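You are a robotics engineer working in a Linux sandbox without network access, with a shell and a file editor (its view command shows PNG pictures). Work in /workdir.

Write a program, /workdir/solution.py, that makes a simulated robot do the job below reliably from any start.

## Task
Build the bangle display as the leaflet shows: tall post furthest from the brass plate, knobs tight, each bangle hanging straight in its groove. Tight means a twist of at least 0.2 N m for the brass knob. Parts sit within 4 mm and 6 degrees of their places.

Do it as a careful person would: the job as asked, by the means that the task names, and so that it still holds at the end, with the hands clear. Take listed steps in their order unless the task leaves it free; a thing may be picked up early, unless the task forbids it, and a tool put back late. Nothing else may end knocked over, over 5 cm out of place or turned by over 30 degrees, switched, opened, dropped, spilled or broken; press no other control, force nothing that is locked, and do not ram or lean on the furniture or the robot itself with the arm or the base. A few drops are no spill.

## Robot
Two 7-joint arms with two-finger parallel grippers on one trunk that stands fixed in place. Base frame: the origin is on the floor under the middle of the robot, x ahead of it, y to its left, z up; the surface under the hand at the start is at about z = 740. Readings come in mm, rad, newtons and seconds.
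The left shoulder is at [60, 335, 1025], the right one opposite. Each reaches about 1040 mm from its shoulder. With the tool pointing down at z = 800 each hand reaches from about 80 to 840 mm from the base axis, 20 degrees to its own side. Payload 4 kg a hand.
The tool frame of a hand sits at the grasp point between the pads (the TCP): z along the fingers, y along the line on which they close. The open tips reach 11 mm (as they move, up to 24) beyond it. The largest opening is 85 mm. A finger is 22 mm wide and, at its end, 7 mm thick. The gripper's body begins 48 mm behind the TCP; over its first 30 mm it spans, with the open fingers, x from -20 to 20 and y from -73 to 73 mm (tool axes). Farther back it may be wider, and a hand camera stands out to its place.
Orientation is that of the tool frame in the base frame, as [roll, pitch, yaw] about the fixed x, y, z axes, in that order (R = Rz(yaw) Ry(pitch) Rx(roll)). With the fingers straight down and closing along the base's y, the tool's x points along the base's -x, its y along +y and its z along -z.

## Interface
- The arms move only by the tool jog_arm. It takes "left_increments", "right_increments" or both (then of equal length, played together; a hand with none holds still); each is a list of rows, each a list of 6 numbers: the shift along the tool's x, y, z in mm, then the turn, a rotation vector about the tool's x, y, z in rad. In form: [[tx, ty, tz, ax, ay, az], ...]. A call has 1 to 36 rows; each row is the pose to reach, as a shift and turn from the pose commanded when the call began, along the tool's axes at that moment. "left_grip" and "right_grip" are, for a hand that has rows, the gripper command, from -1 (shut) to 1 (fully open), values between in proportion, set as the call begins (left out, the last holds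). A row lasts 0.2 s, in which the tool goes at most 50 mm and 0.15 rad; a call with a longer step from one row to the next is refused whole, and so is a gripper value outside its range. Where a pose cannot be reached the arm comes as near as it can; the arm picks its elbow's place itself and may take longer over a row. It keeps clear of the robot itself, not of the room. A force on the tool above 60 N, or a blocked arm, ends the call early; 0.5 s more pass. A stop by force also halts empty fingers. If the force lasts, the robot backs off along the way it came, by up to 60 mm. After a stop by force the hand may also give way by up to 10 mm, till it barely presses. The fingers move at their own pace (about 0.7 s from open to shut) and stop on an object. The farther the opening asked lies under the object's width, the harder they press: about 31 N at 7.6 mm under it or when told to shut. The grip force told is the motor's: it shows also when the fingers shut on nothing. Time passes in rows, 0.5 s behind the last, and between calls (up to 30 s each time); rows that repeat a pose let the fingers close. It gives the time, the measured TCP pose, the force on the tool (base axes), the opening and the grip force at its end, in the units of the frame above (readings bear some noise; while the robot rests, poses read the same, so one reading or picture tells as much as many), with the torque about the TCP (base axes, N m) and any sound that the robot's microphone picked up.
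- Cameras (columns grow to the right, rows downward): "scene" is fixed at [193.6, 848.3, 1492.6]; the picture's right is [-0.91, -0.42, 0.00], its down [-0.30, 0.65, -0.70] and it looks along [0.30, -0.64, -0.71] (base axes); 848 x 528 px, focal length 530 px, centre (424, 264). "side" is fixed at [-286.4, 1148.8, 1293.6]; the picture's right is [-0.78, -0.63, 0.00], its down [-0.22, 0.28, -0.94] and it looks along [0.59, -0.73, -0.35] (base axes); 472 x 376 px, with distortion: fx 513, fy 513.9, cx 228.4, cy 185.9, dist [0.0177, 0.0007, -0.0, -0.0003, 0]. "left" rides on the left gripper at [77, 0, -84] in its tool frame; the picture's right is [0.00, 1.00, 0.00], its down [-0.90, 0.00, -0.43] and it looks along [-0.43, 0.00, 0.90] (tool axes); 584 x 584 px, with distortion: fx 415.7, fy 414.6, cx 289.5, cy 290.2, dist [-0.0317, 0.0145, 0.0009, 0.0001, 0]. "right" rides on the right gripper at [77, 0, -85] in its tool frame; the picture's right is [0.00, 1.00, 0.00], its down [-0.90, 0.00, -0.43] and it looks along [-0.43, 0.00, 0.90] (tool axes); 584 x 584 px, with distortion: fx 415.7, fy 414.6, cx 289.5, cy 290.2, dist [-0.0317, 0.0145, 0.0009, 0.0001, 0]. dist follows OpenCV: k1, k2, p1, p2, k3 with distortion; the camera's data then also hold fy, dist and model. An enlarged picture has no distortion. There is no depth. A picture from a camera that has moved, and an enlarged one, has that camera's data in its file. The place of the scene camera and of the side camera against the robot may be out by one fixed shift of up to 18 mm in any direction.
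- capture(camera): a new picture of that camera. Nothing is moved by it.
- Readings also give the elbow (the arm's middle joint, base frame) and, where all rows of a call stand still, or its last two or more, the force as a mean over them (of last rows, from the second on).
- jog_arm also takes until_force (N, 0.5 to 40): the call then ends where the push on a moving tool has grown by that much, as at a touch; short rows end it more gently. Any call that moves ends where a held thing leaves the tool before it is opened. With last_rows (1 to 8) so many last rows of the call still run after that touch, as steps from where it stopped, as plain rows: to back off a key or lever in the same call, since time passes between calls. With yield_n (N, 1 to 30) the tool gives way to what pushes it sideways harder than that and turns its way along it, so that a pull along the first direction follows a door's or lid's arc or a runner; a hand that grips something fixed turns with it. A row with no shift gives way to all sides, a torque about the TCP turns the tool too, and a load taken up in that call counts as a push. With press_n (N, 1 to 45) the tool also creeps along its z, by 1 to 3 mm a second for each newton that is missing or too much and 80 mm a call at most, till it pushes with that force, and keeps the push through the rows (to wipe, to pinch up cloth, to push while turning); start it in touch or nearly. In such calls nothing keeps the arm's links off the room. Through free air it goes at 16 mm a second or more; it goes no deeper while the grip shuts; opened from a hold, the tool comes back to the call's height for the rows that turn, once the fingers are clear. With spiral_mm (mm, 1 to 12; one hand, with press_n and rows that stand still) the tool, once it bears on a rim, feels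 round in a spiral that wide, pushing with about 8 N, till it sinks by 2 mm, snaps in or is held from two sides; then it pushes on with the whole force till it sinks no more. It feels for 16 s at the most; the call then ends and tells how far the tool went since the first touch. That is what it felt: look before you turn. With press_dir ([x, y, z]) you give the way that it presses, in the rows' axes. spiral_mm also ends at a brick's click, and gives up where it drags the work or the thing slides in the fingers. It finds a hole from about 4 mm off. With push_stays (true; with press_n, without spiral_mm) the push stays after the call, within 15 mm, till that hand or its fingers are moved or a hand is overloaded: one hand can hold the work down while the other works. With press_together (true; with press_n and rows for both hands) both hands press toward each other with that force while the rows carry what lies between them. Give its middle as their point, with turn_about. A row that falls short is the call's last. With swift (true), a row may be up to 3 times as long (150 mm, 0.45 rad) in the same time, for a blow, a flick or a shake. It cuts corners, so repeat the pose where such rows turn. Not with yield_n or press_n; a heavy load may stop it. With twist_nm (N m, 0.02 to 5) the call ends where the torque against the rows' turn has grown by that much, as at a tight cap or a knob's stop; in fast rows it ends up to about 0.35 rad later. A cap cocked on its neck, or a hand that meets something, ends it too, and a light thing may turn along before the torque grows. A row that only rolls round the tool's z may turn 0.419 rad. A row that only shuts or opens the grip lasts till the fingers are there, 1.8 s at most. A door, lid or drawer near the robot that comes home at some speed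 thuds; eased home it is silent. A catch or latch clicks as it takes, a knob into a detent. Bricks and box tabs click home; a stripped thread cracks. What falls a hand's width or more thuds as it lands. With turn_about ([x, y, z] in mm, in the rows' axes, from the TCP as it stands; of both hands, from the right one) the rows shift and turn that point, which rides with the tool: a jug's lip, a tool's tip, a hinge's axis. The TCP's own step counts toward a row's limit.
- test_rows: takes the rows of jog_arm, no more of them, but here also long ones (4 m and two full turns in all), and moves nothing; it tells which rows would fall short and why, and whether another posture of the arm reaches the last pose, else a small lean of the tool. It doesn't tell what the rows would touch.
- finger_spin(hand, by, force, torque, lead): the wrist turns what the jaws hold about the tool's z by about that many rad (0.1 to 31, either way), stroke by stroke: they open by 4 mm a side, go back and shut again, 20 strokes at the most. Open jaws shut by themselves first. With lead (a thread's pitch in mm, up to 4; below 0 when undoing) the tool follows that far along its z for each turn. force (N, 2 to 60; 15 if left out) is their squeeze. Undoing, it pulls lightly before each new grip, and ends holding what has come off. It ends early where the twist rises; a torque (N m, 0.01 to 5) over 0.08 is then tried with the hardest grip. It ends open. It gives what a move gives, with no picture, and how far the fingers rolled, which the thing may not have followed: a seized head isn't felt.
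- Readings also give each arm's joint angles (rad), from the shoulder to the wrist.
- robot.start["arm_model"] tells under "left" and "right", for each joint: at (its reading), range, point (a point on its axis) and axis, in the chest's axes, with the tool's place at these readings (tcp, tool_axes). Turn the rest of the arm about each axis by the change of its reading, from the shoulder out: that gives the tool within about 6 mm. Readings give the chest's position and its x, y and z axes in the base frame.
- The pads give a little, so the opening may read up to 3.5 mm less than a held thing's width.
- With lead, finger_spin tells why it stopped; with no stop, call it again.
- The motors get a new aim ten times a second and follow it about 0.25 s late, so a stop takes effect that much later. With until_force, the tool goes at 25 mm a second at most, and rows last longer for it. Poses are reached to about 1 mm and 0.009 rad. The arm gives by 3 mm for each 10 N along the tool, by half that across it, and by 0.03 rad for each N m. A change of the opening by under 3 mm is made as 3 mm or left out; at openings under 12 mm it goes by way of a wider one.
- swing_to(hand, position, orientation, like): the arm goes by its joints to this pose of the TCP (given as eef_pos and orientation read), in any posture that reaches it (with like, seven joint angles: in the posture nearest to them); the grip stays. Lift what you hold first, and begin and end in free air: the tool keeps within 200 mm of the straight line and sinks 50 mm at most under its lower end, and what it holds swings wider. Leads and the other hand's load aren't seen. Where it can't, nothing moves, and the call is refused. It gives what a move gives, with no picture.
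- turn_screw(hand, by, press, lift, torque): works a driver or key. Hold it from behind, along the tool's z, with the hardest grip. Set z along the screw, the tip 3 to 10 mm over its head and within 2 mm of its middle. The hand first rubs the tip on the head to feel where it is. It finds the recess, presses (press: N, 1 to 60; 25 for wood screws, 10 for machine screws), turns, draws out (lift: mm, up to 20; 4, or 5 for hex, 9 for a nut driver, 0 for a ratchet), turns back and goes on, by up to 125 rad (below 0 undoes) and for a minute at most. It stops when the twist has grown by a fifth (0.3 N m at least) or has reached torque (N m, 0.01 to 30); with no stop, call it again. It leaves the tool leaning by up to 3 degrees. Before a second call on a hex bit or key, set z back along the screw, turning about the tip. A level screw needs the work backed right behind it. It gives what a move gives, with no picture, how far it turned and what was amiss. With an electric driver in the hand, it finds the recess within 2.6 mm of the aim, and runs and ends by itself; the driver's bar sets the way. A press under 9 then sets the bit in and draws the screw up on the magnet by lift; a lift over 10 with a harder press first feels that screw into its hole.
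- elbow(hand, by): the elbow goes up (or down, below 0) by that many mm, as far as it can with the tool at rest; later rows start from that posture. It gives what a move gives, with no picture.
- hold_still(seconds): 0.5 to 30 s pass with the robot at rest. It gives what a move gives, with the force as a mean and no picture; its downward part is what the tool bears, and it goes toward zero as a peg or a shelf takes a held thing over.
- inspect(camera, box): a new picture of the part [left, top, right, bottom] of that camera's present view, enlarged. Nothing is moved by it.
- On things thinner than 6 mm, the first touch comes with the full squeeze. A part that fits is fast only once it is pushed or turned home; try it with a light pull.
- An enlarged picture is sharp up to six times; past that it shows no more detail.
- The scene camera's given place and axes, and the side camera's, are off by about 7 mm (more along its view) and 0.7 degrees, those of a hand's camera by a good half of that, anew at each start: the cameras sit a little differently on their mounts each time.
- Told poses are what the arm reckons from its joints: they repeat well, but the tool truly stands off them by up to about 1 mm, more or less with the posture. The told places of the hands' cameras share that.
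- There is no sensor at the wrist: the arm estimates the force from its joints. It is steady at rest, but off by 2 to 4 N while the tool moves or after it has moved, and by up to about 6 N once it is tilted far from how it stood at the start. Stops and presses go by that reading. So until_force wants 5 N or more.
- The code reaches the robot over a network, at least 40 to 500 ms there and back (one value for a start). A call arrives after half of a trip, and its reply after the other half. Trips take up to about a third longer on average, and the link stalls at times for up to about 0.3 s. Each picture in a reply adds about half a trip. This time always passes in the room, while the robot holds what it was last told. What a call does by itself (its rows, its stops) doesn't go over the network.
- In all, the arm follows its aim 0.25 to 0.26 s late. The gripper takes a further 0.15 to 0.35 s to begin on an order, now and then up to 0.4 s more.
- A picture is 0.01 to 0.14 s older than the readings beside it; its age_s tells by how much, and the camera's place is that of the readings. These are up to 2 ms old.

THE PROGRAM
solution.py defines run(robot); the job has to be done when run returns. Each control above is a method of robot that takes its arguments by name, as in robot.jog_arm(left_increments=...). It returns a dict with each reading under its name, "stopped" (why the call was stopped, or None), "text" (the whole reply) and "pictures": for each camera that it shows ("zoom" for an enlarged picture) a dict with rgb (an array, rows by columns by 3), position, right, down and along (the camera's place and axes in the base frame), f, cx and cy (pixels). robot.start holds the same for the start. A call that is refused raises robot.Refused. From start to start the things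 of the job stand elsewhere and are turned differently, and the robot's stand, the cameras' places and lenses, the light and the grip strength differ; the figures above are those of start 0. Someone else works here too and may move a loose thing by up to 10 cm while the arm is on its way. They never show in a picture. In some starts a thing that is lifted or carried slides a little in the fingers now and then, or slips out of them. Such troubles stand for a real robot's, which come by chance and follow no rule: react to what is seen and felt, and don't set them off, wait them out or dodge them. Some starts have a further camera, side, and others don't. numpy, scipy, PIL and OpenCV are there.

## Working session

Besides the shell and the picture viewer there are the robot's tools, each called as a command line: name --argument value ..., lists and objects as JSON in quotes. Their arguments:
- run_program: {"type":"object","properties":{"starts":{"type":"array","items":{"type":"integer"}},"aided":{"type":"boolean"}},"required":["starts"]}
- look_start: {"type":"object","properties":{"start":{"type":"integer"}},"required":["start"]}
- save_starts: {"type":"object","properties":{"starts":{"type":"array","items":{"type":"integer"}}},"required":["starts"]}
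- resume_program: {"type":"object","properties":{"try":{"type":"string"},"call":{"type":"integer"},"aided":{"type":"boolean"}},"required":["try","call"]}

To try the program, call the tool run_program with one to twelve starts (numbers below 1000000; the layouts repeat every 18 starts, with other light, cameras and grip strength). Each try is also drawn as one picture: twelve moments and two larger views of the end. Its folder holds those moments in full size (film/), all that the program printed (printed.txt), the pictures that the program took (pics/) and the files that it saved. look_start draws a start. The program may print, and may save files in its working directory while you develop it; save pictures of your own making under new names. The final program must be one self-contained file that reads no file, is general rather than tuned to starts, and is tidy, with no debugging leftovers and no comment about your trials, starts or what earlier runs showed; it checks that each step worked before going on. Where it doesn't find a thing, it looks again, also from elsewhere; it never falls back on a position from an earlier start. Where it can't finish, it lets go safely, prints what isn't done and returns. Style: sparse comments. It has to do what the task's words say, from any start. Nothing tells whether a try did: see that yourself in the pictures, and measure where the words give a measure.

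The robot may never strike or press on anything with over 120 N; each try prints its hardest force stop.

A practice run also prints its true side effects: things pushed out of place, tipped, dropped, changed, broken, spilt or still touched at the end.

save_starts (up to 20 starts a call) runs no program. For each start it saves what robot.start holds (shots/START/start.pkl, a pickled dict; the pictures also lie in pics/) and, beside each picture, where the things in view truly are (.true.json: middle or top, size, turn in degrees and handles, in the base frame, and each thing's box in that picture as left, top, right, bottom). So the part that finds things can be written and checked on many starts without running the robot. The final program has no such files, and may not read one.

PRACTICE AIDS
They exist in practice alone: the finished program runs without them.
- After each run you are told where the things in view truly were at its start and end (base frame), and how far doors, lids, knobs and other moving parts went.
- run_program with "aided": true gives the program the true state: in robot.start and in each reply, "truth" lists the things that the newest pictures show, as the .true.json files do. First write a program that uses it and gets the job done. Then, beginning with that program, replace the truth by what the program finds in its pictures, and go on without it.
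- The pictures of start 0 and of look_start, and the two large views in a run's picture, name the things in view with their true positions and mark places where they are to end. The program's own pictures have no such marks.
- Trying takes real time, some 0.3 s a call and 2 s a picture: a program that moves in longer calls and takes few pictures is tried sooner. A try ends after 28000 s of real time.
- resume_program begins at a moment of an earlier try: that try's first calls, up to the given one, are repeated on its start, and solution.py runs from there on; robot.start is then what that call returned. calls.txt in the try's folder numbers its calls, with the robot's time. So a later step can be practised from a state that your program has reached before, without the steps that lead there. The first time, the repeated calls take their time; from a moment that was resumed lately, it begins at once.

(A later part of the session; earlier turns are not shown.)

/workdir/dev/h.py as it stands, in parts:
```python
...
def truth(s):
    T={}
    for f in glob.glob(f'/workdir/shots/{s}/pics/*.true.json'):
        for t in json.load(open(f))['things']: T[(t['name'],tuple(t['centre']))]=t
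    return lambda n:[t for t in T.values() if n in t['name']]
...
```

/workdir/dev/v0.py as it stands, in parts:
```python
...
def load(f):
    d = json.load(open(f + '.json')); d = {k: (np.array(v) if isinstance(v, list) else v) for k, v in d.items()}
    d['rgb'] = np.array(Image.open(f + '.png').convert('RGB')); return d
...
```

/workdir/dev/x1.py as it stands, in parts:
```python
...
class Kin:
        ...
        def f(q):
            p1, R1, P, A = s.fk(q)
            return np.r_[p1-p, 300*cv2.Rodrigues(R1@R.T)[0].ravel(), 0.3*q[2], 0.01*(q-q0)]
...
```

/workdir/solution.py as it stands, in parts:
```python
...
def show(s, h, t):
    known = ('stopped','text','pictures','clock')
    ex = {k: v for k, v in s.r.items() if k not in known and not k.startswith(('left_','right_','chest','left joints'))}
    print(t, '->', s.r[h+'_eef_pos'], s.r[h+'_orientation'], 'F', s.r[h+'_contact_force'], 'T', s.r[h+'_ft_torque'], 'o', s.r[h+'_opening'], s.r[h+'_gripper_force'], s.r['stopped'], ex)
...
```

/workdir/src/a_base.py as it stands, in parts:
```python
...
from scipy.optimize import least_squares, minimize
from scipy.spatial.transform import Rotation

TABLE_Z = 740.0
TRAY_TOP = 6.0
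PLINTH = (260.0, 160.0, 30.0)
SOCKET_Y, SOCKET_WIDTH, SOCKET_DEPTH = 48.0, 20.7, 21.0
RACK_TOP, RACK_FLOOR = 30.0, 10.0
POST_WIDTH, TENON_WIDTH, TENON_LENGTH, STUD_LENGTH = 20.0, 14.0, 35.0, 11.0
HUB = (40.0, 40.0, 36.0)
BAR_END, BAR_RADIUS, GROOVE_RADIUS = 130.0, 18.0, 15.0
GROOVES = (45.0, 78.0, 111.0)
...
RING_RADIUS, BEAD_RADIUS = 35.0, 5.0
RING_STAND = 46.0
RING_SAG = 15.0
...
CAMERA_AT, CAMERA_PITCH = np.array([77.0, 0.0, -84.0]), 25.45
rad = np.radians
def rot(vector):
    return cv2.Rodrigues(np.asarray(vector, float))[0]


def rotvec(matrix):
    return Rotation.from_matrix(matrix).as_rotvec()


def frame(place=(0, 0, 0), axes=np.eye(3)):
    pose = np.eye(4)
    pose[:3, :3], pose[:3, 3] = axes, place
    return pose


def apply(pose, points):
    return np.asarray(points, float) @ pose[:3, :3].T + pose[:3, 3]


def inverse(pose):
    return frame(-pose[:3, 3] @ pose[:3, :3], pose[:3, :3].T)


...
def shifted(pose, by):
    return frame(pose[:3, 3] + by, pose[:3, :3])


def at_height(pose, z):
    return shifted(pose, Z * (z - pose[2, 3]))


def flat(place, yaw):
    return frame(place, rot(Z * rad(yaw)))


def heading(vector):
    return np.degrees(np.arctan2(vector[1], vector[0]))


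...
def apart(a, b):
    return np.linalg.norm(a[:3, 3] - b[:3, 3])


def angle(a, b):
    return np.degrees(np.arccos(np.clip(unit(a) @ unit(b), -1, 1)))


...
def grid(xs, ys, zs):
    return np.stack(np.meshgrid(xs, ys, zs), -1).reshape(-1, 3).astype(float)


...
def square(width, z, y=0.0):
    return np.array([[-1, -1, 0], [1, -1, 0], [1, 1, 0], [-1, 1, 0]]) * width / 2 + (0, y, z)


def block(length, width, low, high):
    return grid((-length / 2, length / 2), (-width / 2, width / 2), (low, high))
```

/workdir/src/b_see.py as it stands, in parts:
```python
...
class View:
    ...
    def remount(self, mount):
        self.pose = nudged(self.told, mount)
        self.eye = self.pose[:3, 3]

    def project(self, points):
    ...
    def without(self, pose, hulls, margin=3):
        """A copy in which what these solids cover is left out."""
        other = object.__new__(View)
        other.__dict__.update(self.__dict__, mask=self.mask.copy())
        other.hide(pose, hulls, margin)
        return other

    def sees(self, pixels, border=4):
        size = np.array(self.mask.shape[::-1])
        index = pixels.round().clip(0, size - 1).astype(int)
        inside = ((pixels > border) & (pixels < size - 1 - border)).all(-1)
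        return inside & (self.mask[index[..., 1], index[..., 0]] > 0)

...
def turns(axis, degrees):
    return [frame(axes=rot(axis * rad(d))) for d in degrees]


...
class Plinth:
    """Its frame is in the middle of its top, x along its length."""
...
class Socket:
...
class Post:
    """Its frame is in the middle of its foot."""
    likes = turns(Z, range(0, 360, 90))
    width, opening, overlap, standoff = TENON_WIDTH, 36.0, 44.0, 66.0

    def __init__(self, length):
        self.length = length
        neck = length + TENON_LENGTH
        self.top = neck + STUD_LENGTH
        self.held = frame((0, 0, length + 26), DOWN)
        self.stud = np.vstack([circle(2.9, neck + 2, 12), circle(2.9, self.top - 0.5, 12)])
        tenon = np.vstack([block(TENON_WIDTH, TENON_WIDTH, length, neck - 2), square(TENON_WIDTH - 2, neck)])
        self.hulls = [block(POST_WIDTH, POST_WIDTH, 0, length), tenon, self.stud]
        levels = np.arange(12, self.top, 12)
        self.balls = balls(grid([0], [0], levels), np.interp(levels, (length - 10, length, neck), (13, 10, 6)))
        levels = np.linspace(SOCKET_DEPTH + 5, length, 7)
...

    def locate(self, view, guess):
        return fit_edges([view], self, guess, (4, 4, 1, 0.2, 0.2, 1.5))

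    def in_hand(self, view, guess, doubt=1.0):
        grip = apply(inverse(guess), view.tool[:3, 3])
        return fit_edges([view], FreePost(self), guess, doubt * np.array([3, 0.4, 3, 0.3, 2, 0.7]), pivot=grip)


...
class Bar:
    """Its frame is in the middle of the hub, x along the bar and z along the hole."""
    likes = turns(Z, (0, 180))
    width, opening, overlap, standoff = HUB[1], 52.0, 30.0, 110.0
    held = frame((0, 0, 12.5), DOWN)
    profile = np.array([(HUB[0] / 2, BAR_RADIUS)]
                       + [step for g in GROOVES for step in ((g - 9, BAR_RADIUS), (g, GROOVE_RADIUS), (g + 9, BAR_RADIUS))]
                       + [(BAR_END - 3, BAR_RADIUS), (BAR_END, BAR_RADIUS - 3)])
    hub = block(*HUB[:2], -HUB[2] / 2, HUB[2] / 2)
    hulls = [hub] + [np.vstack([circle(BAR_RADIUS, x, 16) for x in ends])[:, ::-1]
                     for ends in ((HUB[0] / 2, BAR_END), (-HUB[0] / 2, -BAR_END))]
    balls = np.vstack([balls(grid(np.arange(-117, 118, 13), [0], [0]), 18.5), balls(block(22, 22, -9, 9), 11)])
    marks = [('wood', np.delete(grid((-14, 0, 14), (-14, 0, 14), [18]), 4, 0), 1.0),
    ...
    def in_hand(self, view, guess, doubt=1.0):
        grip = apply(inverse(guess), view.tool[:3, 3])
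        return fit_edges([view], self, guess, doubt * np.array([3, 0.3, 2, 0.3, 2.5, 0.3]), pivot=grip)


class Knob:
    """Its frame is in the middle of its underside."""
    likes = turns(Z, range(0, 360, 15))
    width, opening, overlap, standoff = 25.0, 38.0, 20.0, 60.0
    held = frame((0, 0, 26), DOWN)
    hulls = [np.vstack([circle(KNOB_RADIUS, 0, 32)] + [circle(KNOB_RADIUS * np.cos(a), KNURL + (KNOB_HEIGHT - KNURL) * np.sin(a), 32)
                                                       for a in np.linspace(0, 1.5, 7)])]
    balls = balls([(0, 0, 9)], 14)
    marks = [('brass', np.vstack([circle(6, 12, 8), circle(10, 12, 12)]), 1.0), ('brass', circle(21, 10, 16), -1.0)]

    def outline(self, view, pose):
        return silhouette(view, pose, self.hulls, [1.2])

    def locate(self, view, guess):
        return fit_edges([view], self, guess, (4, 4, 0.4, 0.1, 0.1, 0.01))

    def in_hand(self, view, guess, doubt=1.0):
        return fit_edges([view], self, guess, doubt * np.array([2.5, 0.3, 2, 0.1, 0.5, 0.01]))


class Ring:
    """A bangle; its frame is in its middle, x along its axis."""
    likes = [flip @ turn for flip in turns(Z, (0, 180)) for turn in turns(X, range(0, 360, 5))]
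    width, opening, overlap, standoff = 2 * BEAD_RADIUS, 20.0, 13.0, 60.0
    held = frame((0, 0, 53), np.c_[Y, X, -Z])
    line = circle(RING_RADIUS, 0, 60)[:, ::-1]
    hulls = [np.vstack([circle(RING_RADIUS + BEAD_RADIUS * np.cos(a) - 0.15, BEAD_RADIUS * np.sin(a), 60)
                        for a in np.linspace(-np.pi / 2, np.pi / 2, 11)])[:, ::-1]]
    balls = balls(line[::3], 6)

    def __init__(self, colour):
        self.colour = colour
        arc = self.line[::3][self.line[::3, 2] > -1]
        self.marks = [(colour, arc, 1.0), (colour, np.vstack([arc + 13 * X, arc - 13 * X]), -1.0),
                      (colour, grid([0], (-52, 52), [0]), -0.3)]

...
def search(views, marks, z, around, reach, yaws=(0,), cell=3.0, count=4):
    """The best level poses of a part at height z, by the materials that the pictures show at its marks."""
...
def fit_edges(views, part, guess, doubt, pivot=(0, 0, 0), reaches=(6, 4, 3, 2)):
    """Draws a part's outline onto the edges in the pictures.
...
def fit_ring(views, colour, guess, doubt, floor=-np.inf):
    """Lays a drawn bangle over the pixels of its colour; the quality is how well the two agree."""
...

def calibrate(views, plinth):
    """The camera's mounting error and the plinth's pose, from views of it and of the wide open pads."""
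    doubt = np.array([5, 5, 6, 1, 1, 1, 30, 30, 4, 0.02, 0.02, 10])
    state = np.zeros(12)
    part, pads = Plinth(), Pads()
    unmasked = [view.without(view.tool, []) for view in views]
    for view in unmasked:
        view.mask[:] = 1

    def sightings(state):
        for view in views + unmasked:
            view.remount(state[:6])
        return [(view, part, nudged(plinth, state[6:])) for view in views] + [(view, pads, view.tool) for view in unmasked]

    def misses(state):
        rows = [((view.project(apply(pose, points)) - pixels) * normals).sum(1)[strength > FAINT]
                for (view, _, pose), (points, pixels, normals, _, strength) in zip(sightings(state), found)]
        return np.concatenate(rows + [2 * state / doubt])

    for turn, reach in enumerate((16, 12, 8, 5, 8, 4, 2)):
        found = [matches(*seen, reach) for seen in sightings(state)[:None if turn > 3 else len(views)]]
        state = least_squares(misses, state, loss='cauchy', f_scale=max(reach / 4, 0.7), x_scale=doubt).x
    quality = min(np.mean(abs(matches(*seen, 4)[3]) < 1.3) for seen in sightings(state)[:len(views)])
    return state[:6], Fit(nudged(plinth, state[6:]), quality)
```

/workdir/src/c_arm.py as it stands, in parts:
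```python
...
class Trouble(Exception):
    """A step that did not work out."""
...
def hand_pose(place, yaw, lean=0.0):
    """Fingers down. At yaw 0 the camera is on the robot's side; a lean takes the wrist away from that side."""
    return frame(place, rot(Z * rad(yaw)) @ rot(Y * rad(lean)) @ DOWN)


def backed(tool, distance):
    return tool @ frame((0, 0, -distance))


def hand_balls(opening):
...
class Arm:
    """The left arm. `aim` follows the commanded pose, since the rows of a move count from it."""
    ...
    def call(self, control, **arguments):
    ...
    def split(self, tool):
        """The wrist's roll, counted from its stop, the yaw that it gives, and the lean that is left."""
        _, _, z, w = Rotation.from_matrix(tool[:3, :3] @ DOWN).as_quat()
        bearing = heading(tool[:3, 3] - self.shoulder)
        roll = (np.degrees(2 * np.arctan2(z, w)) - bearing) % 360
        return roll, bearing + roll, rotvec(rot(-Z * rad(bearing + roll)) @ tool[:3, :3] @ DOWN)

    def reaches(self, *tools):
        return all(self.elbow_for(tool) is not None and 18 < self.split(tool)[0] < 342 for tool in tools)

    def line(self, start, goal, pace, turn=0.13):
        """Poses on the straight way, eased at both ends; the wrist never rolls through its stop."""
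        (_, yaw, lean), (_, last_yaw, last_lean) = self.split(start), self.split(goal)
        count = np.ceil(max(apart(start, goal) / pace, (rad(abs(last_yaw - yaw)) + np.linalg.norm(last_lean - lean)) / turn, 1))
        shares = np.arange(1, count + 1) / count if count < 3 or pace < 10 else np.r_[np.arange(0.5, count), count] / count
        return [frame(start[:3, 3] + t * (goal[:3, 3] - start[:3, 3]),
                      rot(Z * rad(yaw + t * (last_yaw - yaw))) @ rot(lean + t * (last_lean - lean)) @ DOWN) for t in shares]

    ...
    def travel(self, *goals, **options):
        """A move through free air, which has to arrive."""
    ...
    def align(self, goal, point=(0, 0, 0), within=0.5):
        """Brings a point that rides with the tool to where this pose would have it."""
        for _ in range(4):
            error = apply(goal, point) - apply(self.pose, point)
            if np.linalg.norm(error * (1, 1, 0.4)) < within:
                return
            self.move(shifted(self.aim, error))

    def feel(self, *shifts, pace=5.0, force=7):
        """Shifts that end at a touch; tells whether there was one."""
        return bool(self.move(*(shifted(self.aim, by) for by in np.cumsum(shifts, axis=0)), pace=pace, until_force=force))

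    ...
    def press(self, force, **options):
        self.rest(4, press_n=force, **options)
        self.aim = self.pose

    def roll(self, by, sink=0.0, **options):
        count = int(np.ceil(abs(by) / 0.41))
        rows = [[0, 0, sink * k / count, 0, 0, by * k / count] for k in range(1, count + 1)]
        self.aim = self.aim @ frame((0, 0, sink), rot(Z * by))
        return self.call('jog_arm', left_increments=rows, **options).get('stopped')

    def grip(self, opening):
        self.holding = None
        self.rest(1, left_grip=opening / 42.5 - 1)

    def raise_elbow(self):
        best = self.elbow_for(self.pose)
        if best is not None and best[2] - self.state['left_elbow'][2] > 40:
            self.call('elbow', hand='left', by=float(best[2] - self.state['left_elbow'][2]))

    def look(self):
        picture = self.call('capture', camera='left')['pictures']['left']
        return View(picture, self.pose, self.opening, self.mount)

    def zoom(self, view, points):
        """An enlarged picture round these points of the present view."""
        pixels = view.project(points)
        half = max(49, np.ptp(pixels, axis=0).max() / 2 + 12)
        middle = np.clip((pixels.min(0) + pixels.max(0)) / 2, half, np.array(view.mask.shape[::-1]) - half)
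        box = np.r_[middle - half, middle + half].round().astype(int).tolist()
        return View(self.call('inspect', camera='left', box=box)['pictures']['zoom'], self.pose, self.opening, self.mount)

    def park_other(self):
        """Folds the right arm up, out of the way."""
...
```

```bash
cd /workdir && cat > src/d_job.py <<'E'
# ---------------------------------------------------------------- the job

HIGH_Z = TABLE_Z + 280
LOW_Z = TABLE_Z + 50
BOX_TOP = TABLE_Z + 35
GATE = BAR_END + 28
STROKE = 270.0
TRIES = 4


class Thing:
    """A part, where it is believed to be, and whether that is its place on the display."""

    def __init__(self, part, pose):
        self.part, self.pose, self.placed = part, pose, False


def viewpoint(target, distance, yaw, lean):
    """The tool's pose at which the camera looks straight at a point."""
    tool = hand_pose((0, 0, 0), yaw, lean)
    along = np.array([-np.sin(rad(CAMERA_PITCH)), 0, np.cos(rad(CAMERA_PITCH))])
    return shifted(tool, np.asarray(target) - apply(tool, CAMERA_AT + distance * along))


def carried(pose, spheres):
    return np.c_[apply(pose, spheres[:, :3]), spheres[:, 3]]


def upright(pose):
    return flat(pose[:3, 3], heading(pose[:3, 0]))


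class Job:
    def __init__(self, robot):
        self.arm = Arm(robot)
        self.plinth = None
        self.things = []
        self.load = self.held = None
        self.floor = HIGH_Z
        self.posts, self.bars, self.knobs = {}, {}, {}

    # ---- getting about

    def gaps(self, tools, skip=(), opening=None, load=None):
        """At each pose, the least gap from the hand and its load to other things, and their lowest point."""
        mine = hand_balls(self.arm.opening if opening is None else opening)
        if load is not None or self.load:
            mine = np.vstack([mine, load if load is not None else carried(self.held, self.load.part.balls)])
        others = np.vstack([carried(t.pose, t.part.balls) for t in self.things if t is not self.load and t not in skip]
                           + [(0, 0, 0, 0)])
        rows = []
        for tool in tools:
            centres = apply(tool, mine[:, :3])
            rows.append(((cdist(centres, others[:, :3]) - mine[:, 3:] - others[:, 3]).min(), (centres[:, 2] - mine[:, 3]).min()))
        return np.array(rows).T

    def route(self, goal, opening=None):
        """The shortest way to a pose that keeps clear of things: straight, or up, across and down."""
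        arm = self.arm
        start = arm.aim
        low, high = sorted((start[2, 3], goal[2, 3]))
        routes = [[goal]]
        for z in np.r_[low, np.arange(high, HIGH_Z + 220, 20)]:
            routes += [[at_height(start, z), at_height(goal, z), goal], [at_height(start, z), goal], [at_height(goal, z), goal]]
        opening = max(arm.opening, opening or 0)
        ends = self.gaps([start, goal], opening=opening)
        best, least = None, np.inf
        for goals in routes:
            goals = [b for a, b in zip([start] + goals, goals) if not np.allclose(a, b, atol=0.01)] or [goal]
            cost = sum(apart(a, b) + 20 for a, b in zip([start] + goals, goals))
            if cost > least:
                continue
            path = [tool for a, b in zip([start] + goals, goals) for tool in arm.line(a, b, 14, 0.1)]
            if not arm.reaches(*path[3::2]):
                continue
            gap, lowest = self.gaps(path, opening=opening)
            away = np.minimum(*(np.array([np.linalg.norm(tool[:2, 3] - end[:2, 3]) for tool in path]) for end in (start, goal)))
            if gap.min() < min(4, ends[0].min() - 2) or ((lowest < self.floor - 5) & (away > 20)).any():
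                continue
            cost += (np.maximum(25 - gap, 0) ** 2).sum() + (np.maximum(self.floor + 15 - lowest, 0) ** 2 * (away > 20)).sum()
            if cost < least:
                best, least = goals, cost
        if best is None:
            raise Trouble('there is no clear way for the hand')
        return best

    def go(self, goal, opening=None):
        self.arm.travel(*self.route(goal, opening), opening=opening)
        self.arm.raise_elbow()

    def overlook(self, target, distance, yaw, lean):
        """A picture of a place from the pose nearest to the one asked for that is free and in reach."""
        for turn, tilt, farther in sorted(grid((0, -20, 20, -45, 45, -90, 90), range(-30, 31, 10), range(-60, 121, 30)),
                                          key=lambda c: abs(c) @ (0.5, 1, 0.3) - 0.01 * c[2]):
            tool = viewpoint(target, distance + farther, yaw + turn, lean + tilt)
            if self.arm.reaches(tool):
                gap, lowest = self.gaps([tool], opening=85)
                if gap[0] > 25 and lowest[0] > max(self.floor, TABLE_Z + 120):
                    self.go(tool)
                    return self.arm.look()
        raise Trouble('the place cannot be looked at')

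    def hand_for(self, thing, pose, held, yaw, lean=0.0, ways=(), skip=()):
        """Of the tool poses that have a part at this pose, the one nearest to a yaw and lean that has room.

        `ways` are further shifts from it, in the base frame, at which the hand has to fit as well.
        """
        part, wish = thing.part, hand_pose((0, 0, 0), yaw, lean)
        best, least = None, np.inf
        for tool in (pose @ like @ inverse(held) for like in part.likes):
            cost = np.degrees(np.linalg.norm(rotvec(wish[:3, :3].T @ tool[:3, :3])))
            tools = [tool, backed(tool, part.standoff / 2), backed(tool, part.standoff)] + [shifted(tool, by) for by in ways]
            if cost < least and angle(tool[:3, 2], -Z) < 52 and self.arm.reaches(*tools):
                gap = self.gaps(tools, (thing,) + tuple(skip), part.opening, np.zeros((0, 4)))[0].min()
                cost += 15 * max(10 - gap, 0)
                if gap > -3 and cost < least:
                    best, least = tool, cost
        if best is None:
            raise Trouble('the hand has no room there')
        return best

    # ---- finding things

    def survey(self):
        """Finds the plinth and its plate, and learns how the camera sits on the hand."""
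        arm = self.arm
        arm.travel(at_height(arm.pose, max(arm.pose[2, 3], HIGH_Z + 50)), opening=85)
        for y in (150, -50, 350):
            views = [self.overlook((480, y, TABLE_Z), 500, heading((420, y - arm.shoulder[1])) + 35, -5)]
            found = search(views, Plinth.marks, TABLE_Z + PLINTH[2], (520, y), 280, np.arange(0, 180, 4.0), cell=5)[0]
            if found.quality > 0.85:
                break
        else:
            raise Trouble('the plinth is not in sight')
        middle = found.pose[:3, 3]
        views += [self.overlook(middle, 370, yaw, lean) for yaw, lean in ((30, -10), (190, 15), (100, 0))]
        plinth = fit_edges(views[:1], Plinth(), found.pose, (6, 6, 6, 0.1, 0.1, 3)).pose
        mount, fit = calibrate(views, upright(plinth))
        if fit.quality < 0.55:
            raise Trouble('the pictures of the plinth do not agree')
        arm.mount = mount
        for view in views:
            view.remount(mount)
        self.plinth = self.face_plate(views, fit.pose)
        self.find_posts(views[-1:])

    def face_plate(self, views, plinth):
        """Turns the plinth's frame so that the brass plate is at -y."""
        sides = [plinth @ turn for turn in turns(Z, (0, 180))]
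        for _ in range(2):
            for side in sides:
                if max(plate_shows(view, side) for view in views) > 0.1:
                    return side
            sides.sort(key=lambda side: -side[0, 1])
            views = [self.overlook(apply(side, (0, -PLINTH[1] / 2, -15)), 380, heading(side[:3, 1]), -15) for side in sides]
        raise Trouble('the brass plate is not in sight')

    def places(self, first):
        """Where to look for a loose part: where it is expected, then round that, then all over the table."""
        table = grid((380, 600), (520, 280, 40, -200), [TABLE_Z])
        return [np.r_[first[:2], TABLE_Z]] + sorted(table, key=lambda place: np.linalg.norm(place[:2] - first[:2]))

    def without_known(self, view, but=()):
        for thing in self.things:
            if thing not in but and (thing.placed or thing is self.load):
                view = view.without(self.arm.pose @ self.held if thing is self.load else thing.pose, thing.part.hulls)
        return view

    def find_posts(self, views):
        """Finds the posts that stand in the rack, the tall one first, since it could pass for the short one."""
        wanted = [tier for tier in TIERS[::-1] if tier not in self.posts or not self.posts[tier].placed]
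        for place in self.places(self.plinth[:3, 3] + (-40, 240, 0)):
            views = views[-2:] + [self.overlook(place, 480, 90, 5)]
            seen, found = [self.without_known(view) for view in views], []
            for tier in wanted:
                part = Post(tier.length)
                fit = search(seen, part.marks, TABLE_Z + RACK_FLOOR, place, 260)[0]
                if fit.quality > 0.7:
                    found.append(Thing(part, fit.pose))
                    seen = [view.without(fit.pose, part.hulls, 8) for view in seen]
            if len(found) == len(wanted):
                break
        else:
            raise Trouble('a post is not in sight')
        yaw = heading(found[0].pose[:3, 3] - found[-1].pose[:3, 3])
        for tier, post in zip(wanted, found):
            post.pose = flat(post.pose[:3, 3], yaw)
            self.things = [thing for thing in self.things if thing is not self.posts.get(tier)] + [post]
            self.posts[tier] = post
        self.floor = LOW_Z
        self.supply = found[0].pose[:3, 3] / 2 + found[-1].pose[:3, 3] / 2
        for part in (Bar(), Knob()):
            self.note_loose(views[-1], part, self.supply)

    def note_loose(self, view, part, around):
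        """Enters the loose parts of one kind that a picture shows."""
        view = self.without_known(view)
        found = []
        for guess in search([view], part.marks, part.rests, around, 260, part.yaws, part.cell, count=5):
            if guess.quality > part.plain:
                fit = part.spot(view, guess.pose)
                if fit.quality > 0.45 and all(apart(fit.pose, other.pose) > 22 for other in found):
                    found.append(Thing(part, fit.pose))
        self.things = [t for t in self.things if t.placed or t is self.load or t.part.kind != part.kind] + found[:2]
        return found[:2]

    def loose(self, part):
        """A loose part of this kind; it is looked for if none is known."""
        ring = isinstance(part, Ring)
        known = [t for t in self.things if t.part.kind == part.kind and not t.placed]
        for place in self.places(self.plinth[:3, 3] + (-30, -300, 0) if ring else self.supply):
            if known:
                break
            view = self.overlook(place, 380, 180, 30) if ring else self.overlook(place, 420, 90, 10)
            for other in (Ring(colour) for tier in TIERS for colour in tier.colours if ring and colour != part.colour):
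                self.note_loose(view, other, place)
            known = self.note_loose(view, part, place)
        if not known:
            raise Trouble(f'no {part.kind} is in sight')
        return min(known, key=lambda thing: apart(thing.pose, self.plinth))

    # ---- taking and letting go

    def pick(self, thing, yaw, lean=0.0):
        arm, part = self.arm, thing.part
        for _ in range(3):
            self.go(backed(self.hand_for(thing, upright(thing.pose), part.held, yaw, lean), part.standoff), part.opening)
            fit = part.locate(arm.look(), thing.pose)
            if fit.quality < 0.4:
                break
            moved, thing.pose = apart(fit.pose, thing.pose), fit.pose
            if moved < 6:
                break
        if fit.quality < 0.4 or moved >= 6:
            self.things.remove(thing)
            raise Trouble(f'the {part.kind} is not where it was')
        tool = self.hand_for(thing, upright(thing.pose), part.held, yaw, lean)
        near = backed(tool, part.overlap + 6)
        arm.travel(near)
        arm.align(near, within=0.8)
        if arm.feel(tool[:3, 3] - near[:3, 3]) and apart(arm.pose, tool) > 3:
            arm.travel(near)
            raise Trouble(f'the fingers met something at the {part.kind}')
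        arm.grip(0)
        if abs(arm.opening - part.width) > 3.5:
            arm.grip(part.opening)
            arm.travel(near)
            raise Trouble(f'the fingers missed the {part.kind}')
        arm.holding = arm.opening
        self.load, self.held, self.source = thing, part.held, arm.pose
        arm.travel(shifted(arm.aim, Z * part.lift), pace=20)

    def measure_load(self, view, doubt=1.0):
        """Sees how the part really sits in the fingers."""
        fit = self.load.part.in_hand(view, view.tool @ self.held, doubt)
        if fit.quality < 0.5:
            fit = max(fit, self.load.part.in_hand(view, view.tool @ self.held, 3 * doubt), key=lambda f: f.quality)
        if fit.quality < 0.35:
            raise Trouble(f'the {self.load.part.kind} cannot be made out in the hand')
        self.held = inverse(view.tool) @ fit.pose
        return fit.pose

    def tool_for(self, pose, like):
        """The tool's pose that has the load at this pose, turned as little as may be from `like`."""
        return max((pose @ turn @ inverse(self.held) for turn in self.load.part.likes), key=lambda t: np.trace(like.T[:3, :3] @ t[:3, :3]))

    def let_go(self, pose):
        thing = self.load
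        self.arm.grip(thing.part.opening)
        self.load = None
        thing.pose, thing.placed = pose, True
        self.arm.travel(backed(self.arm.aim, thing.part.standoff), pace=25)

    def insert(self, tool, depth, point):
        """Lowers the load from just over its seat until it is home; `point` is the place on it that has to hit."""
        arm = self.arm
        above = shifted(tool, Z * (depth + 3))
        arm.travel(above, pace=20)
        arm.align(above, point, within=0.35)
        for search_round in ({}, {'spiral_mm': 4}, {'spiral_mm': 6}):
            if search_round:
                arm.press(10, **search_round)
            if arm.pose[2, 3] > tool[2, 3] + 1.5:
                arm.feel(Z * (tool[2, 3] - 4 - arm.pose[2, 3]), force=6)
            if arm.pose[2, 3] < tool[2, 3] + 3.5:
                arm.press(8)
                return
        arm.travel(shifted(above, 10 * Z), pace=10)
        raise Trouble(f'the {self.load.part.kind} does not go home')

    # ---- the display

    def confirm(self, fit, expected, what):
        """Takes a fresh sighting of a part of the display; a poor one means that the display has been moved."""
        if fit.quality < 0.4 or apart(fit.pose, expected) > 8:
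            raise Trouble(f'the {what} is not where it was')
        return fit.pose

    def set_post(self, tier):
        arm = self.arm
        if not self.load:
            if self.posts[tier] not in self.things:
                self.find_posts([])
            self.pick(self.posts[tier], 90)
        post = self.load
        mouth = frame((0, tier.side * SOCKET_Y, 0))
        tool = self.hand_for(post, shifted(self.plinth @ mouth, -Z * SOCKET_DEPTH), self.held, 90, ways=[Z * 50])
        self.go(shifted(tool, Z * (SOCKET_DEPTH + 14) - 27 * tool[:3, 0]))
        view = arm.look()
        pose = self.measure_load(view, 1.5)
        fit = fit_edges([self.without_known(view)], Plinth(), self.plinth, (3, 3, 0.3, 0.01, 0.01, 1))
        self.plinth = self.confirm(fit, self.plinth, 'plinth')
        socket = self.plinth @ mouth
        close = arm.zoom(view, np.vstack([apply(socket, square(SOCKET_WIDTH + 6, 0)), apply(pose, block(26, 26, -2, 25))]))
        self.measure_load(close, 0.6)
        fit = fit_edges([self.without_known(close)], Socket(), socket, (1, 1, 0.05, 0.01, 0.01, 0.1))
        seat = shifted(fit.pose if fit.quality > 0.5 else socket, -Z * SOCKET_DEPTH)
        self.insert(self.tool_for(seat, tool), SOCKET_DEPTH, self.held[:3, 3])
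        self.let_go(seat)
        fit = fit_edges([arm.look()], post.part, seat, (0.5, 0.5, 3, 0.7, 0.7, 1.5))
        post.pose = self.confirm(fit, seat, 'post')

    def sight_post(self, post, view):
        fit = fit_edges([view], post.part, post.pose, (1, 1, 0.3, 0.6, 0.6, 1))
        post.pose = self.confirm(fit, post.pose, 'post')

    def set_bar(self, tier):
        arm, post = self.arm, self.posts[tier]
        if not self.load:
            self.pick(self.loose(Bar()), 180)
        bar = self.load
        on_post = frame((0, 0, tier.length + HUB[2] / 2))
        depth = TENON_LENGTH + STUD_LENGTH
        tool = self.hand_for(bar, post.pose @ on_post, self.held, 90, ways=[Z * (depth + 10)], skip=[post])
        aside = -50 * np.sign(tool[0, 1]) * tool[:3, 1] - 20 * tool[:3, 0]
        self.go(shifted(tool, Z * (depth + 10) + aside))
        view = arm.look()
        self.measure_load(view)
        self.sight_post(post, self.without_known(view, [post]))
        seat = post.pose @ on_post
        tool = self.tool_for(seat, tool)
        arm.travel(shifted(tool, Z * (depth + 8)))
        self.insert(tool, TENON_LENGTH, apply(self.held, (0, 0, 0)))
        self.let_go(seat)
        self.bars[tier] = bar
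        bar.pose = self.confirm(fit_edges([arm.look()], bar.part, seat, (1, 1, 3, 0.7, 0.7, 1.5)), seat, 'bar')

    def sight_bar(self, tier, view):
        bar = self.bars[tier]
        others = [t for t in self.things if t.placed and t.pose[2, 3] < bar.pose[2, 3] - 40]
        fit = fit_edges([self.without_known(view, [bar, self.posts[tier]] + others)], bar.part, bar.pose, (2.5, 2.5, 0.5, 0.1, 0.4, 1.5))
        bar.pose = self.confirm(fit, bar.pose, 'bar')
        return bar.pose

    def set_knob(self, tier):
        arm = self.arm
        if tier not in self.knobs:
            if not self.load:
                self.pick(self.loose(Knob()), 180)
            on_stud = frame((0, 0, HUB[2] / 2 + 5.5))
            seat = upright(self.bars[tier].pose) @ on_stud
            tool = hand_pose(seat[:3, 3] + Z * Knob.held[2, 3], heading(seat[:3, 3] - arm.shoulder) + 180 + STROKE / 2)
            self.go(shifted(tool, 20 * Z - 30 * tool[:3, 0]))
            view = arm.look()
            self.measure_load(view)
            seat = upright(self.sight_bar(tier, view)) @ on_stud
            above = shifted(tool, seat[:3, 3] + 9 * Z - apply(tool, self.held[:3, 3]))
            arm.travel(above, pace=20)
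            arm.align(above, self.held[:3, 3], within=0.35)
            if not arm.feel(-15 * Z, pace=3, force=5):
                arm.travel(above)
                raise Trouble('the knob missed the stud')
            if apply(arm.pose, self.held[:3, 3])[2] > seat[2, 3] + 2.5:
                arm.press(7, spiral_mm=3)
            arm.roll(rad(STROKE), 0.75, about=self.held[:3, 3])
            self.knobs[tier] = self.load
            self.load.pose, self.load.placed, self.load = seat, True, None
            arm.grip(Knob.opening)
            self.spin(tier, 6)
        self.tighten(tier)

    def over_knob(self, tier, roll):
        place = self.knobs[tier].pose[:3, 3] + Z * Knob.held[2, 3]
        return hand_pose(place, heading(place - self.arm.shoulder) + roll)

    def spin(self, tier, strokes):
        """Runs the knob down its stud by long turns of the wrist."""
        arm, knob = self.arm, self.knobs[tier]
        for _ in range(strokes):
            knob.pose = shifted(knob.pose, -Z * STROKE / 360)
            arm.roll(-rad(STROKE))
            arm.align(self.over_knob(tier, 180 + STROKE / 2), within=0.7)
            arm.grip(0)
            stopped = arm.roll(rad(STROKE), STROKE / 360)
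            arm.grip(Knob.opening)
            if stopped:
                break

    def tighten(self, tier):
        arm, knob, bar = self.arm, self.knobs[tier], self.bars[tier]
        knob.pose = upright(bar.pose) @ frame((0, 0, HUB[2] / 2 + 0.5))
        tool = self.over_knob(tier, 220)
        tight = 0
        for _ in range(8):
            arm.travel(tool) if apart(arm.pose, tool) < 15 else self.go(backed(tool, 40), Knob.opening) or arm.travel(tool)
            arm.raise_elbow()
            arm.align(tool, within=0.7)
            reply = arm.call('finger_spin', hand='left', by=6.0, force=20, torque=0.35, lead=1.0)
            arm.aim = arm.pose
            tight = tight + 1 if 'torque' in (reply.get('stopped') or '') else 0
            if tight == 2:
                break
        arm.travel(backed(arm.pose, Knob.standoff), pace=25)
        if tight < 2:
            raise Trouble('the knob does not come tight')
        view = arm.look()
        pose = self.sight_bar(tier, view) @ frame((0, 0, HUB[2] / 2))
        fit = fit_edges([view], knob.part, pose, (0.3, 0.3, 3, 0.1, 0.1, 0.01))
        knob.pose = fit.pose
        if fit.quality < 0.4 or apart(fit.pose, pose) > 2.5:
            raise Trouble('the knob is not down on its bar')

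    def hang(self, tier, groove, end):
        arm, bar = self.arm, self.bars[tier]
        if not self.load:
            self.pick(self.loose(Ring(tier.colours[groove])), 180, 25)
        ring = self.load
        on_axis, at_gate = frame((end * GROOVES[groove], 0, 0)), frame((end * GATE, 0, 0))
        way = bar.pose[:3, 0] * end * (GATE - GROOVES[groove])
        tool = self.hand_for(ring, bar.pose @ on_axis, self.held, 180, 25, [way / 2, way, way + 60 * Z], [bar])
        self.go(shifted(tool, way + 60 * Z))
        view = arm.look()
        self.measure_load(view)
        self.sight_bar(tier, view)
        gate, tool = self.tool_for(bar.pose @ at_gate, tool), self.tool_for(bar.pose @ on_axis, tool)
        arm.travel(gate)
        if arm.feel(tool[:3, 3] - gate[:3, 3], force=8):
            arm.travel(gate, pace=10)
            raise Trouble('the bangle caught on the way')
        clearance = np.linalg.norm(self.held[:3, 3]) - 24 - BAR_RADIUS - 2
        low = shifted(tool, -Z * min(clearance / -tool[2, 2], RING_SAG - 2))
        arm.travel(low, pace=8)
        arm.align(low, self.held[:3, 3], within=0.8)
        seat = bar.pose @ on_axis @ frame((0, 0, -RING_SAG))
        self.let_go(seat)
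        view = arm.look()
        fit = fit_ring([view], ring.part.colour, seat, (4, 2, 2, 0, 4, 4))
        ring.pose = fit.pose
        if fit.quality < 0.5 or apart(fit.pose, seat) > 3.5 or angle(fit.pose[:3, 0], seat[:3, 0]) > 5:
            print('the bangle does not hang straight')

    def steps(self):
        yield 'finding the parts', self.survey, ()
        for name, step in (('post', self.set_post), ('bar', self.set_bar), ('knob', self.set_knob)):
            for tier in TIERS:
                yield f'the {tier.name} {name}', step, (tier,)
        for groove in range(len(GROOVES)):
            for tier in TIERS:
                for end in (1, -1):
                    yield f'a {tier.colours[groove]} bangle', self.hang, (tier, groove, end)

    def attempt(self, name, step, arguments):
        for _ in range(TRIES):
            try:
                step(*arguments)
                return True
            except Trouble as trouble:
                print(f'{name}: {trouble}')
                if isinstance(trouble, Dropped):
                    self.things.remove(self.load)
                    self.load = None
        return False

    def build(self):
        self.arm.park_other()
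        steps = list(self.steps())
        while steps and self.attempt(*steps[0]):
            steps.pop(0)
        self.arm.travel(at_height(self.arm.pose, max(self.arm.pose[2, 3], HIGH_Z + 50)))
        print('Not done: ' + ', '.join(step[0] for step in steps) if steps else 'The display is built.')


def run(robot):
    Job(robot).build()
E
python3 - <<'E'
import re
p='/workdir/src/a_base.py'; s=open(p).read()
s=s.replace("from scipy.spatial.transform import Rotation","from scipy.spatial.distance import cdist\nfrom scipy.spatial.transform import Rotation")
open(p,'w').write(s)
p='/workdir/src/b_see.py'; s=open(p).read()
s=s.replace("""    width, opening, overlap, standoff = TENON_WIDTH, 36.0, 44.0, 66.0

    def __init__(self, length):
        self.length = length
""","""    width, opening, overlap, standoff, lift = TENON_WIDTH, 36.0, 44.0, 66.0, 45.0
    kind = 'post'

    def __init__(self, length):
        self.length = length
""")
s=s.replace("""    width, opening, overlap, standoff = HUB[1], 52.0, 30.0, 110.0
""","""    width, opening, overlap, standoff, lift = HUB[1], 54.0, 30.0, 110.0, 60.0
    kind, rests, yaws, cell, plain = 'bar', TABLE_Z + TRAY_TOP + BAR_RADIUS, np.arange(0, 180, 4.0), 4.0, 1.65
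""")
s=s.replace("""    def locate(self, view, guess):
        return fit_edges([view], self, guess, (4, 4, 3, 3, 1, 2))
""","""    def locate(self, view, guess):
        return fit_edges([view], self, guess, (4, 4, 3, 3, 1, 2))

    spot = locate
""")
s=s.replace("""    width, opening, overlap, standoff = 25.0, 38.0, 20.0, 60.0
""","""    width, opening, overlap, standoff, lift = 25.0, 38.0, 20.0, 60.0, 35.0
    kind, rests, yaws, cell, plain = 'knob', TABLE_Z + RACK_TOP, (0,), 2.0, 0.6
""")
s=s.replace("""        return fit_edges([view], self, guess, (4, 4, 0.4, 0.1, 0.1, 0.01))
""","""        return fit_edges([view], self, guess, (4, 4, 0.4, 0.1, 0.1, 0.01))

    spot = locate
""")
s=s.replace("""    width, opening, overlap, standoff = 2 * BEAD_RADIUS, 20.0, 13.0, 60.0
""","""    width, opening, overlap, standoff, lift = 2 * BEAD_RADIUS, 20.0, 13.0, 50.0, 90.0
    rests, yaws, cell, plain = TABLE_Z + RING_STAND, np.arange(0, 180, 6.0), 3.0, 0.6
""")
s=s.replace("""        self.colour = colour
        arc""","""        self.colour, self.kind = colour, f'{colour} bangle'
        arc""")
s=s.replace("""    def locate(self, view, guess):
        rough = fit_ring""","""    def spot(self, view, guess):
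        return fit_ring([view], self.colour, guess, (3, 5, 0, 0, 1.5, 4), floor=TABLE_Z + BOX_TOP)

    def locate(self, view, guess):
        rough = fit_ring""")
s=s.replace("""def calibrate(views, plinth):""",'''def plate_shows(view, plinth):
    """How much yellower the middle of the plinth's front is than its ends."""
    if apply(inverse(plinth), view.eye)[1] > -PLINTH[1] / 2 - 60:
        return 0.0
    tones = []
    for xs in (np.arange(-40, 41, 4), np.r_[-110:-65:4, 70:111:4]):
        pixels = view.project(apply(plinth, grid(xs, [-PLINTH[1] / 2], (-18, -15, -12))))
        pixels = pixels[view.sees(pixels)].round().astype(int)
        if len(pixels) < 20:
            return 0.0
        red, green, blue = np.median(view.rgb[pixels[:, 1], pixels[:, 0]], axis=0) + 4
        tones.append(green * green / (red * blue))
    return float(np.log(tones[0] / tones[1]))


def calibrate(views, plinth):''')
open(p,'w').write(s)
p='/workdir/src/a_base.py'; s=open(p).read()
s=s.replace("RING_STAND = 46.0","RING_STAND, BOX_TOP = 46.0, 35.0")
open(p,'w').write(s)
p='/workdir/src/d_job.py'; s=open(p).read()
s=s.replace("BOX_TOP = TABLE_Z + 35\n","")
open(p,'w').write(s)
p='/workdir/src/c_arm.py'; s=open(p).read()
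old=s[s.index("    def roll(self"):s.index("    def grip(self")]
s=s.replace(old,'''    def roll(self, by, sink=0.0, about=(0, 0, 0)):
        """Turns the wrist about an axis along the tool, sinking as it goes."""
        count = int(np.ceil(abs(by) / 0.41))
        rows = [[0, 0, sink * k / count, 0, 0, by * k / count] for k in range(1, count + 1)]
        self.aim = self.aim @ frame((0, 0, sink), rot(Z * by))
        return self.call('jog_arm', left_increments=rows).get('stopped')

''')
open(p,'w').write(s)
E
cd dev && python3 - <<'E'
from h import *
import pickle; M=pickle.load(open('mounts.pkl','rb'))
for s in S:
    V=survey(s,M[s])[:4]; g=truth(s)('plinth')[0]
    p=fit_edges(V[:1],Plinth(),flat((*g['centre'][:2],770.7),g['yaw']),(3,3,.3,.01,.01,2)).pose
    print(s,[round(plate_shows(v,p),2) for v in V],[round(plate_shows(v,p@turns(Z,[180])[0]),2) for v in V])
E
```

```text
1 [0.31, 0.0, 0.0, 0.0] [0.0, 0.0, 0.0, 0.0]
3 [0.28, 0.0, 0.0, 0.0] [0.0, 0.0, 0.0, 0.0]
4 [0.0, 0.0, 0.0, 0.0] [0.0, 0.0, 0.0, 0.0]
5 [0.0, 0.0, 0.0, 0.0] [0.0, 0.0, 0.0, 0.0]
6 [0.36, 0.36, 0.0, 0.0] [0.0, 0.0, 0.0, 0.0]
7 [0.0, 0.0, 0.0, 0.0] [0.0, 0.0, 0.0, 0.0]
8 [0.33, 0.0, 0.0, 0.0] [0.0, 0.0, 0.0, 0.0]
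11 [0.23, 0.0, 0.0, 0.0] [0.0, 0.0, 0.0, 0.0]
13 [0.1, 0.0, 0.0, 0.0] [0.0, 0.0, 0.0, 0.0]
14 [0.17, 0.0, 0.0, 0.0] [0.0, 0.0, 0.0, 0.0]
```

```bash
cd /workdir && python3 - <<'E'
p='/workdir/src/c_arm.py'; s=open(p).read()
s=s.replace("def roll(self, by, sink=0.0, about=(0, 0, 0)):\n        \"\"\"Turns the wrist about an axis along the tool, sinking as it goes.\"\"\"\n","def roll(self, by, sink=0.0):\n")
open(p,'w').write(s)
p='/workdir/src/d_job.py'; s=open(p).read()
s=s.replace("""            arm.roll(rad(STROKE), 0.75, about=self.held[:3, 3])
""","")
s=s.replace("self.spin(tier, 6)","self.spin(tier, 7)")
old=s[s.index("        for _ in range(strokes):"):s.index("    def tighten")]
s=s.replace(old,'''        for stroke in range(strokes):
            if stroke:
                arm.roll(-rad(STROKE))
            arm.align(self.over_knob(tier, 180 + STROKE / 2), within=0.7)
            arm.grip(0)
            stopped = arm.roll(rad(STROKE), 1.5)
            arm.grip(Knob.opening)
            knob.pose = shifted(knob.pose, -Z * STROKE / 360)
            if stopped:
                break

''')
s=s.replace("""            arm.travel(tool) if apart(arm.pose, tool) < 15 else self.go(backed(tool, 40), Knob.opening) or arm.travel(tool)
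""","""            if apart(arm.pose, tool) > 15:
                self.go(backed(tool, 40), Knob.opening)
            arm.travel(tool)
""")
open(p,'w').write(s)
E
cat > dev/debug.py <<'E'


# ================= development logging
import time as _time, traceback as _tb, pickle as _pk
_log = open('log.txt', 'w')
np.set_printoptions(precision=1, suppress=True, linewidth=200)
_state = {'n': 0, 'clock': 0.0}
def _say(*a):
    _log.write(' '.join(str(x) for x in a) + '\n'); _log.flush()
def _desc(T): return f'({T[0,3]:.1f} {T[1,3]:.1f} {T[2,3]:.1f}) yaw {heading(T[:3,0]):.1f} tilt {angle(T[:3,2],Z):.1f}'
_call = Arm.call
def _logged(self, control, **a):
    try:
        return _call(self, control, **a)
    finally:
        s = self.state; _state['n'] += 1
        b = {k: (len(v) if k.endswith('increments') else (round(v, 2) if isinstance(v, float) else v)) for k, v in a.items() if k not in ('hand', 'camera')}
        ex = {k: v for k, v in s.items() if k.startswith(('fingers', 'strokes', 'the left tool'))} if control == 'finger_spin' or 'spiral_mm' in a else ''
        r, y, l = self.split(self.pose)
        _say(f"#{_state['n']} {s['clock']:.1f} {control}", ' '.join(f'{k.replace("left_","")[:6]}={v}' for k, v in b.items()),
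             *(() if control in ('capture', 'inspect') else ('->', np.array(s['left_eef_pos']), f'yaw {y % 360:.0f} lean {np.degrees(np.linalg.norm(l)):.0f}', 'off', self.pose[:3, 3] - self.aim[:3, 3], 'F', np.array(s['left_contact_force']), 'o', s['left_opening'], 'elb', int(s['left_elbow'][2]), 'q7', s['left_joint angles'][6],
             (s.get('stopped') or '')[:90], ex, [l for l in s.get('text', '').split('\n') if 'sound' in l or 'heard' in l or 'microphone' in l] or '')))
        if control in ('capture', 'inspect'):
            _views[_state['n']] = dict(tool=self.pose, opening=self.opening, mount=self.mount, held=_job[0].held if _job[0].load else None, plinth=_job[0].plinth,
                                       things=[(t.part.kind, getattr(t.part, 'length', 0), t.pose, t.placed, t is _job[0].load) for t in _job[0].things])
            _pk.dump(_views, open('views.pkl', 'wb'))
            T = s.get('truth')
            if T:
                T = T if isinstance(T, list) else T['things']
                for t in T:
                    k = (t['name'], tuple(t['centre']), t.get('yaw'), t.get('tilt'))
                    if k not in _truth: _truth.add(k); _say('      TRUTH', *k)
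Arm.call = _logged
_views, _job, _truth = {}, [None], set()
def _wrap(name, show):
    f = globals()[name]
    def g(*a, **k):
        t = _time.process_time(); r = f(*a, **k); _say('   ', name, show(r, *a), f'{_time.process_time()-t:.1f}s'); return r
    globals()[name] = g
def _fit(r, v, part, guess, *a):
    d = inverse(guess) @ r.pose
    return f'{part if isinstance(part, str) else type(part).__name__} q {r.quality:.2f} {_desc(r.pose)} d {d[:3, 3]} {np.degrees(rotvec(d[:3, :3]))}'
_wrap('fit_edges', _fit); _wrap('fit_ring', _fit)
_wrap('search', lambda r, v, m, *a: m[0][0] + ' ' + ' '.join(f'{x.quality:.2f}@{x.pose[0,3]:.0f},{x.pose[1,3]:.0f}' for x in r))
_wrap('calibrate', lambda r, *a: f'{r[0]} q {r[1].quality:.2f} {_desc(r[1].pose)}')
_wrap('plate_shows', lambda r, *a: f'{r:.2f}')
_attempt = Job.attempt
def _att(self, name, step, arguments):
    _say('=====', name)
    return _attempt(self, name, step, arguments)
Job.attempt = _att
_measure = Job.measure_load
def _meas(self, *a):
    r = _measure(self, *a); d = inverse(self.load.part.held) @ self.held
    _say('    HELD', self.held[:3, 3], np.degrees(rotvec(d[:3, :3]))); return r
Job.measure_load = _meas
_print = print
def print(*a):
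    _say('!!!!!', *a); _print(f"#{_state['n']}", *[str(x)[:150] for x in a])
def run(robot):
    _job[0] = Job(robot)
    try:
        _job[0].build()
    except Exception:
        _say(_tb.format_exc()); _print(_tb.format_exc()[-500:])
E
cat > dev/build.py <<'E'
import glob, sys
parts = [open(f).read().rstrip('\n') for f in sorted(glob.glob('/workdir/src/*.py'))]
text = '\n\n\n'.join(parts) + '\n'
if 'final' not in sys.argv:
    text += open('/workdir/dev/debug.py').read()
    for extra in sys.argv[1:]: text += open(extra).read()
compile(text, 'solution.py', 'exec')
open('/workdir/solution.py', 'w').write(text)
print(len(text.splitlines()), 'lines')
E
python3 dev/build.py; python3 -c "import pyflakes" 
```

```text
1390 linesTraceback (most recent call last):
  File "<string>", line 1, in <module>
    import pyflakes
ModuleNotFoundError: No module named 'pyflakes'
```

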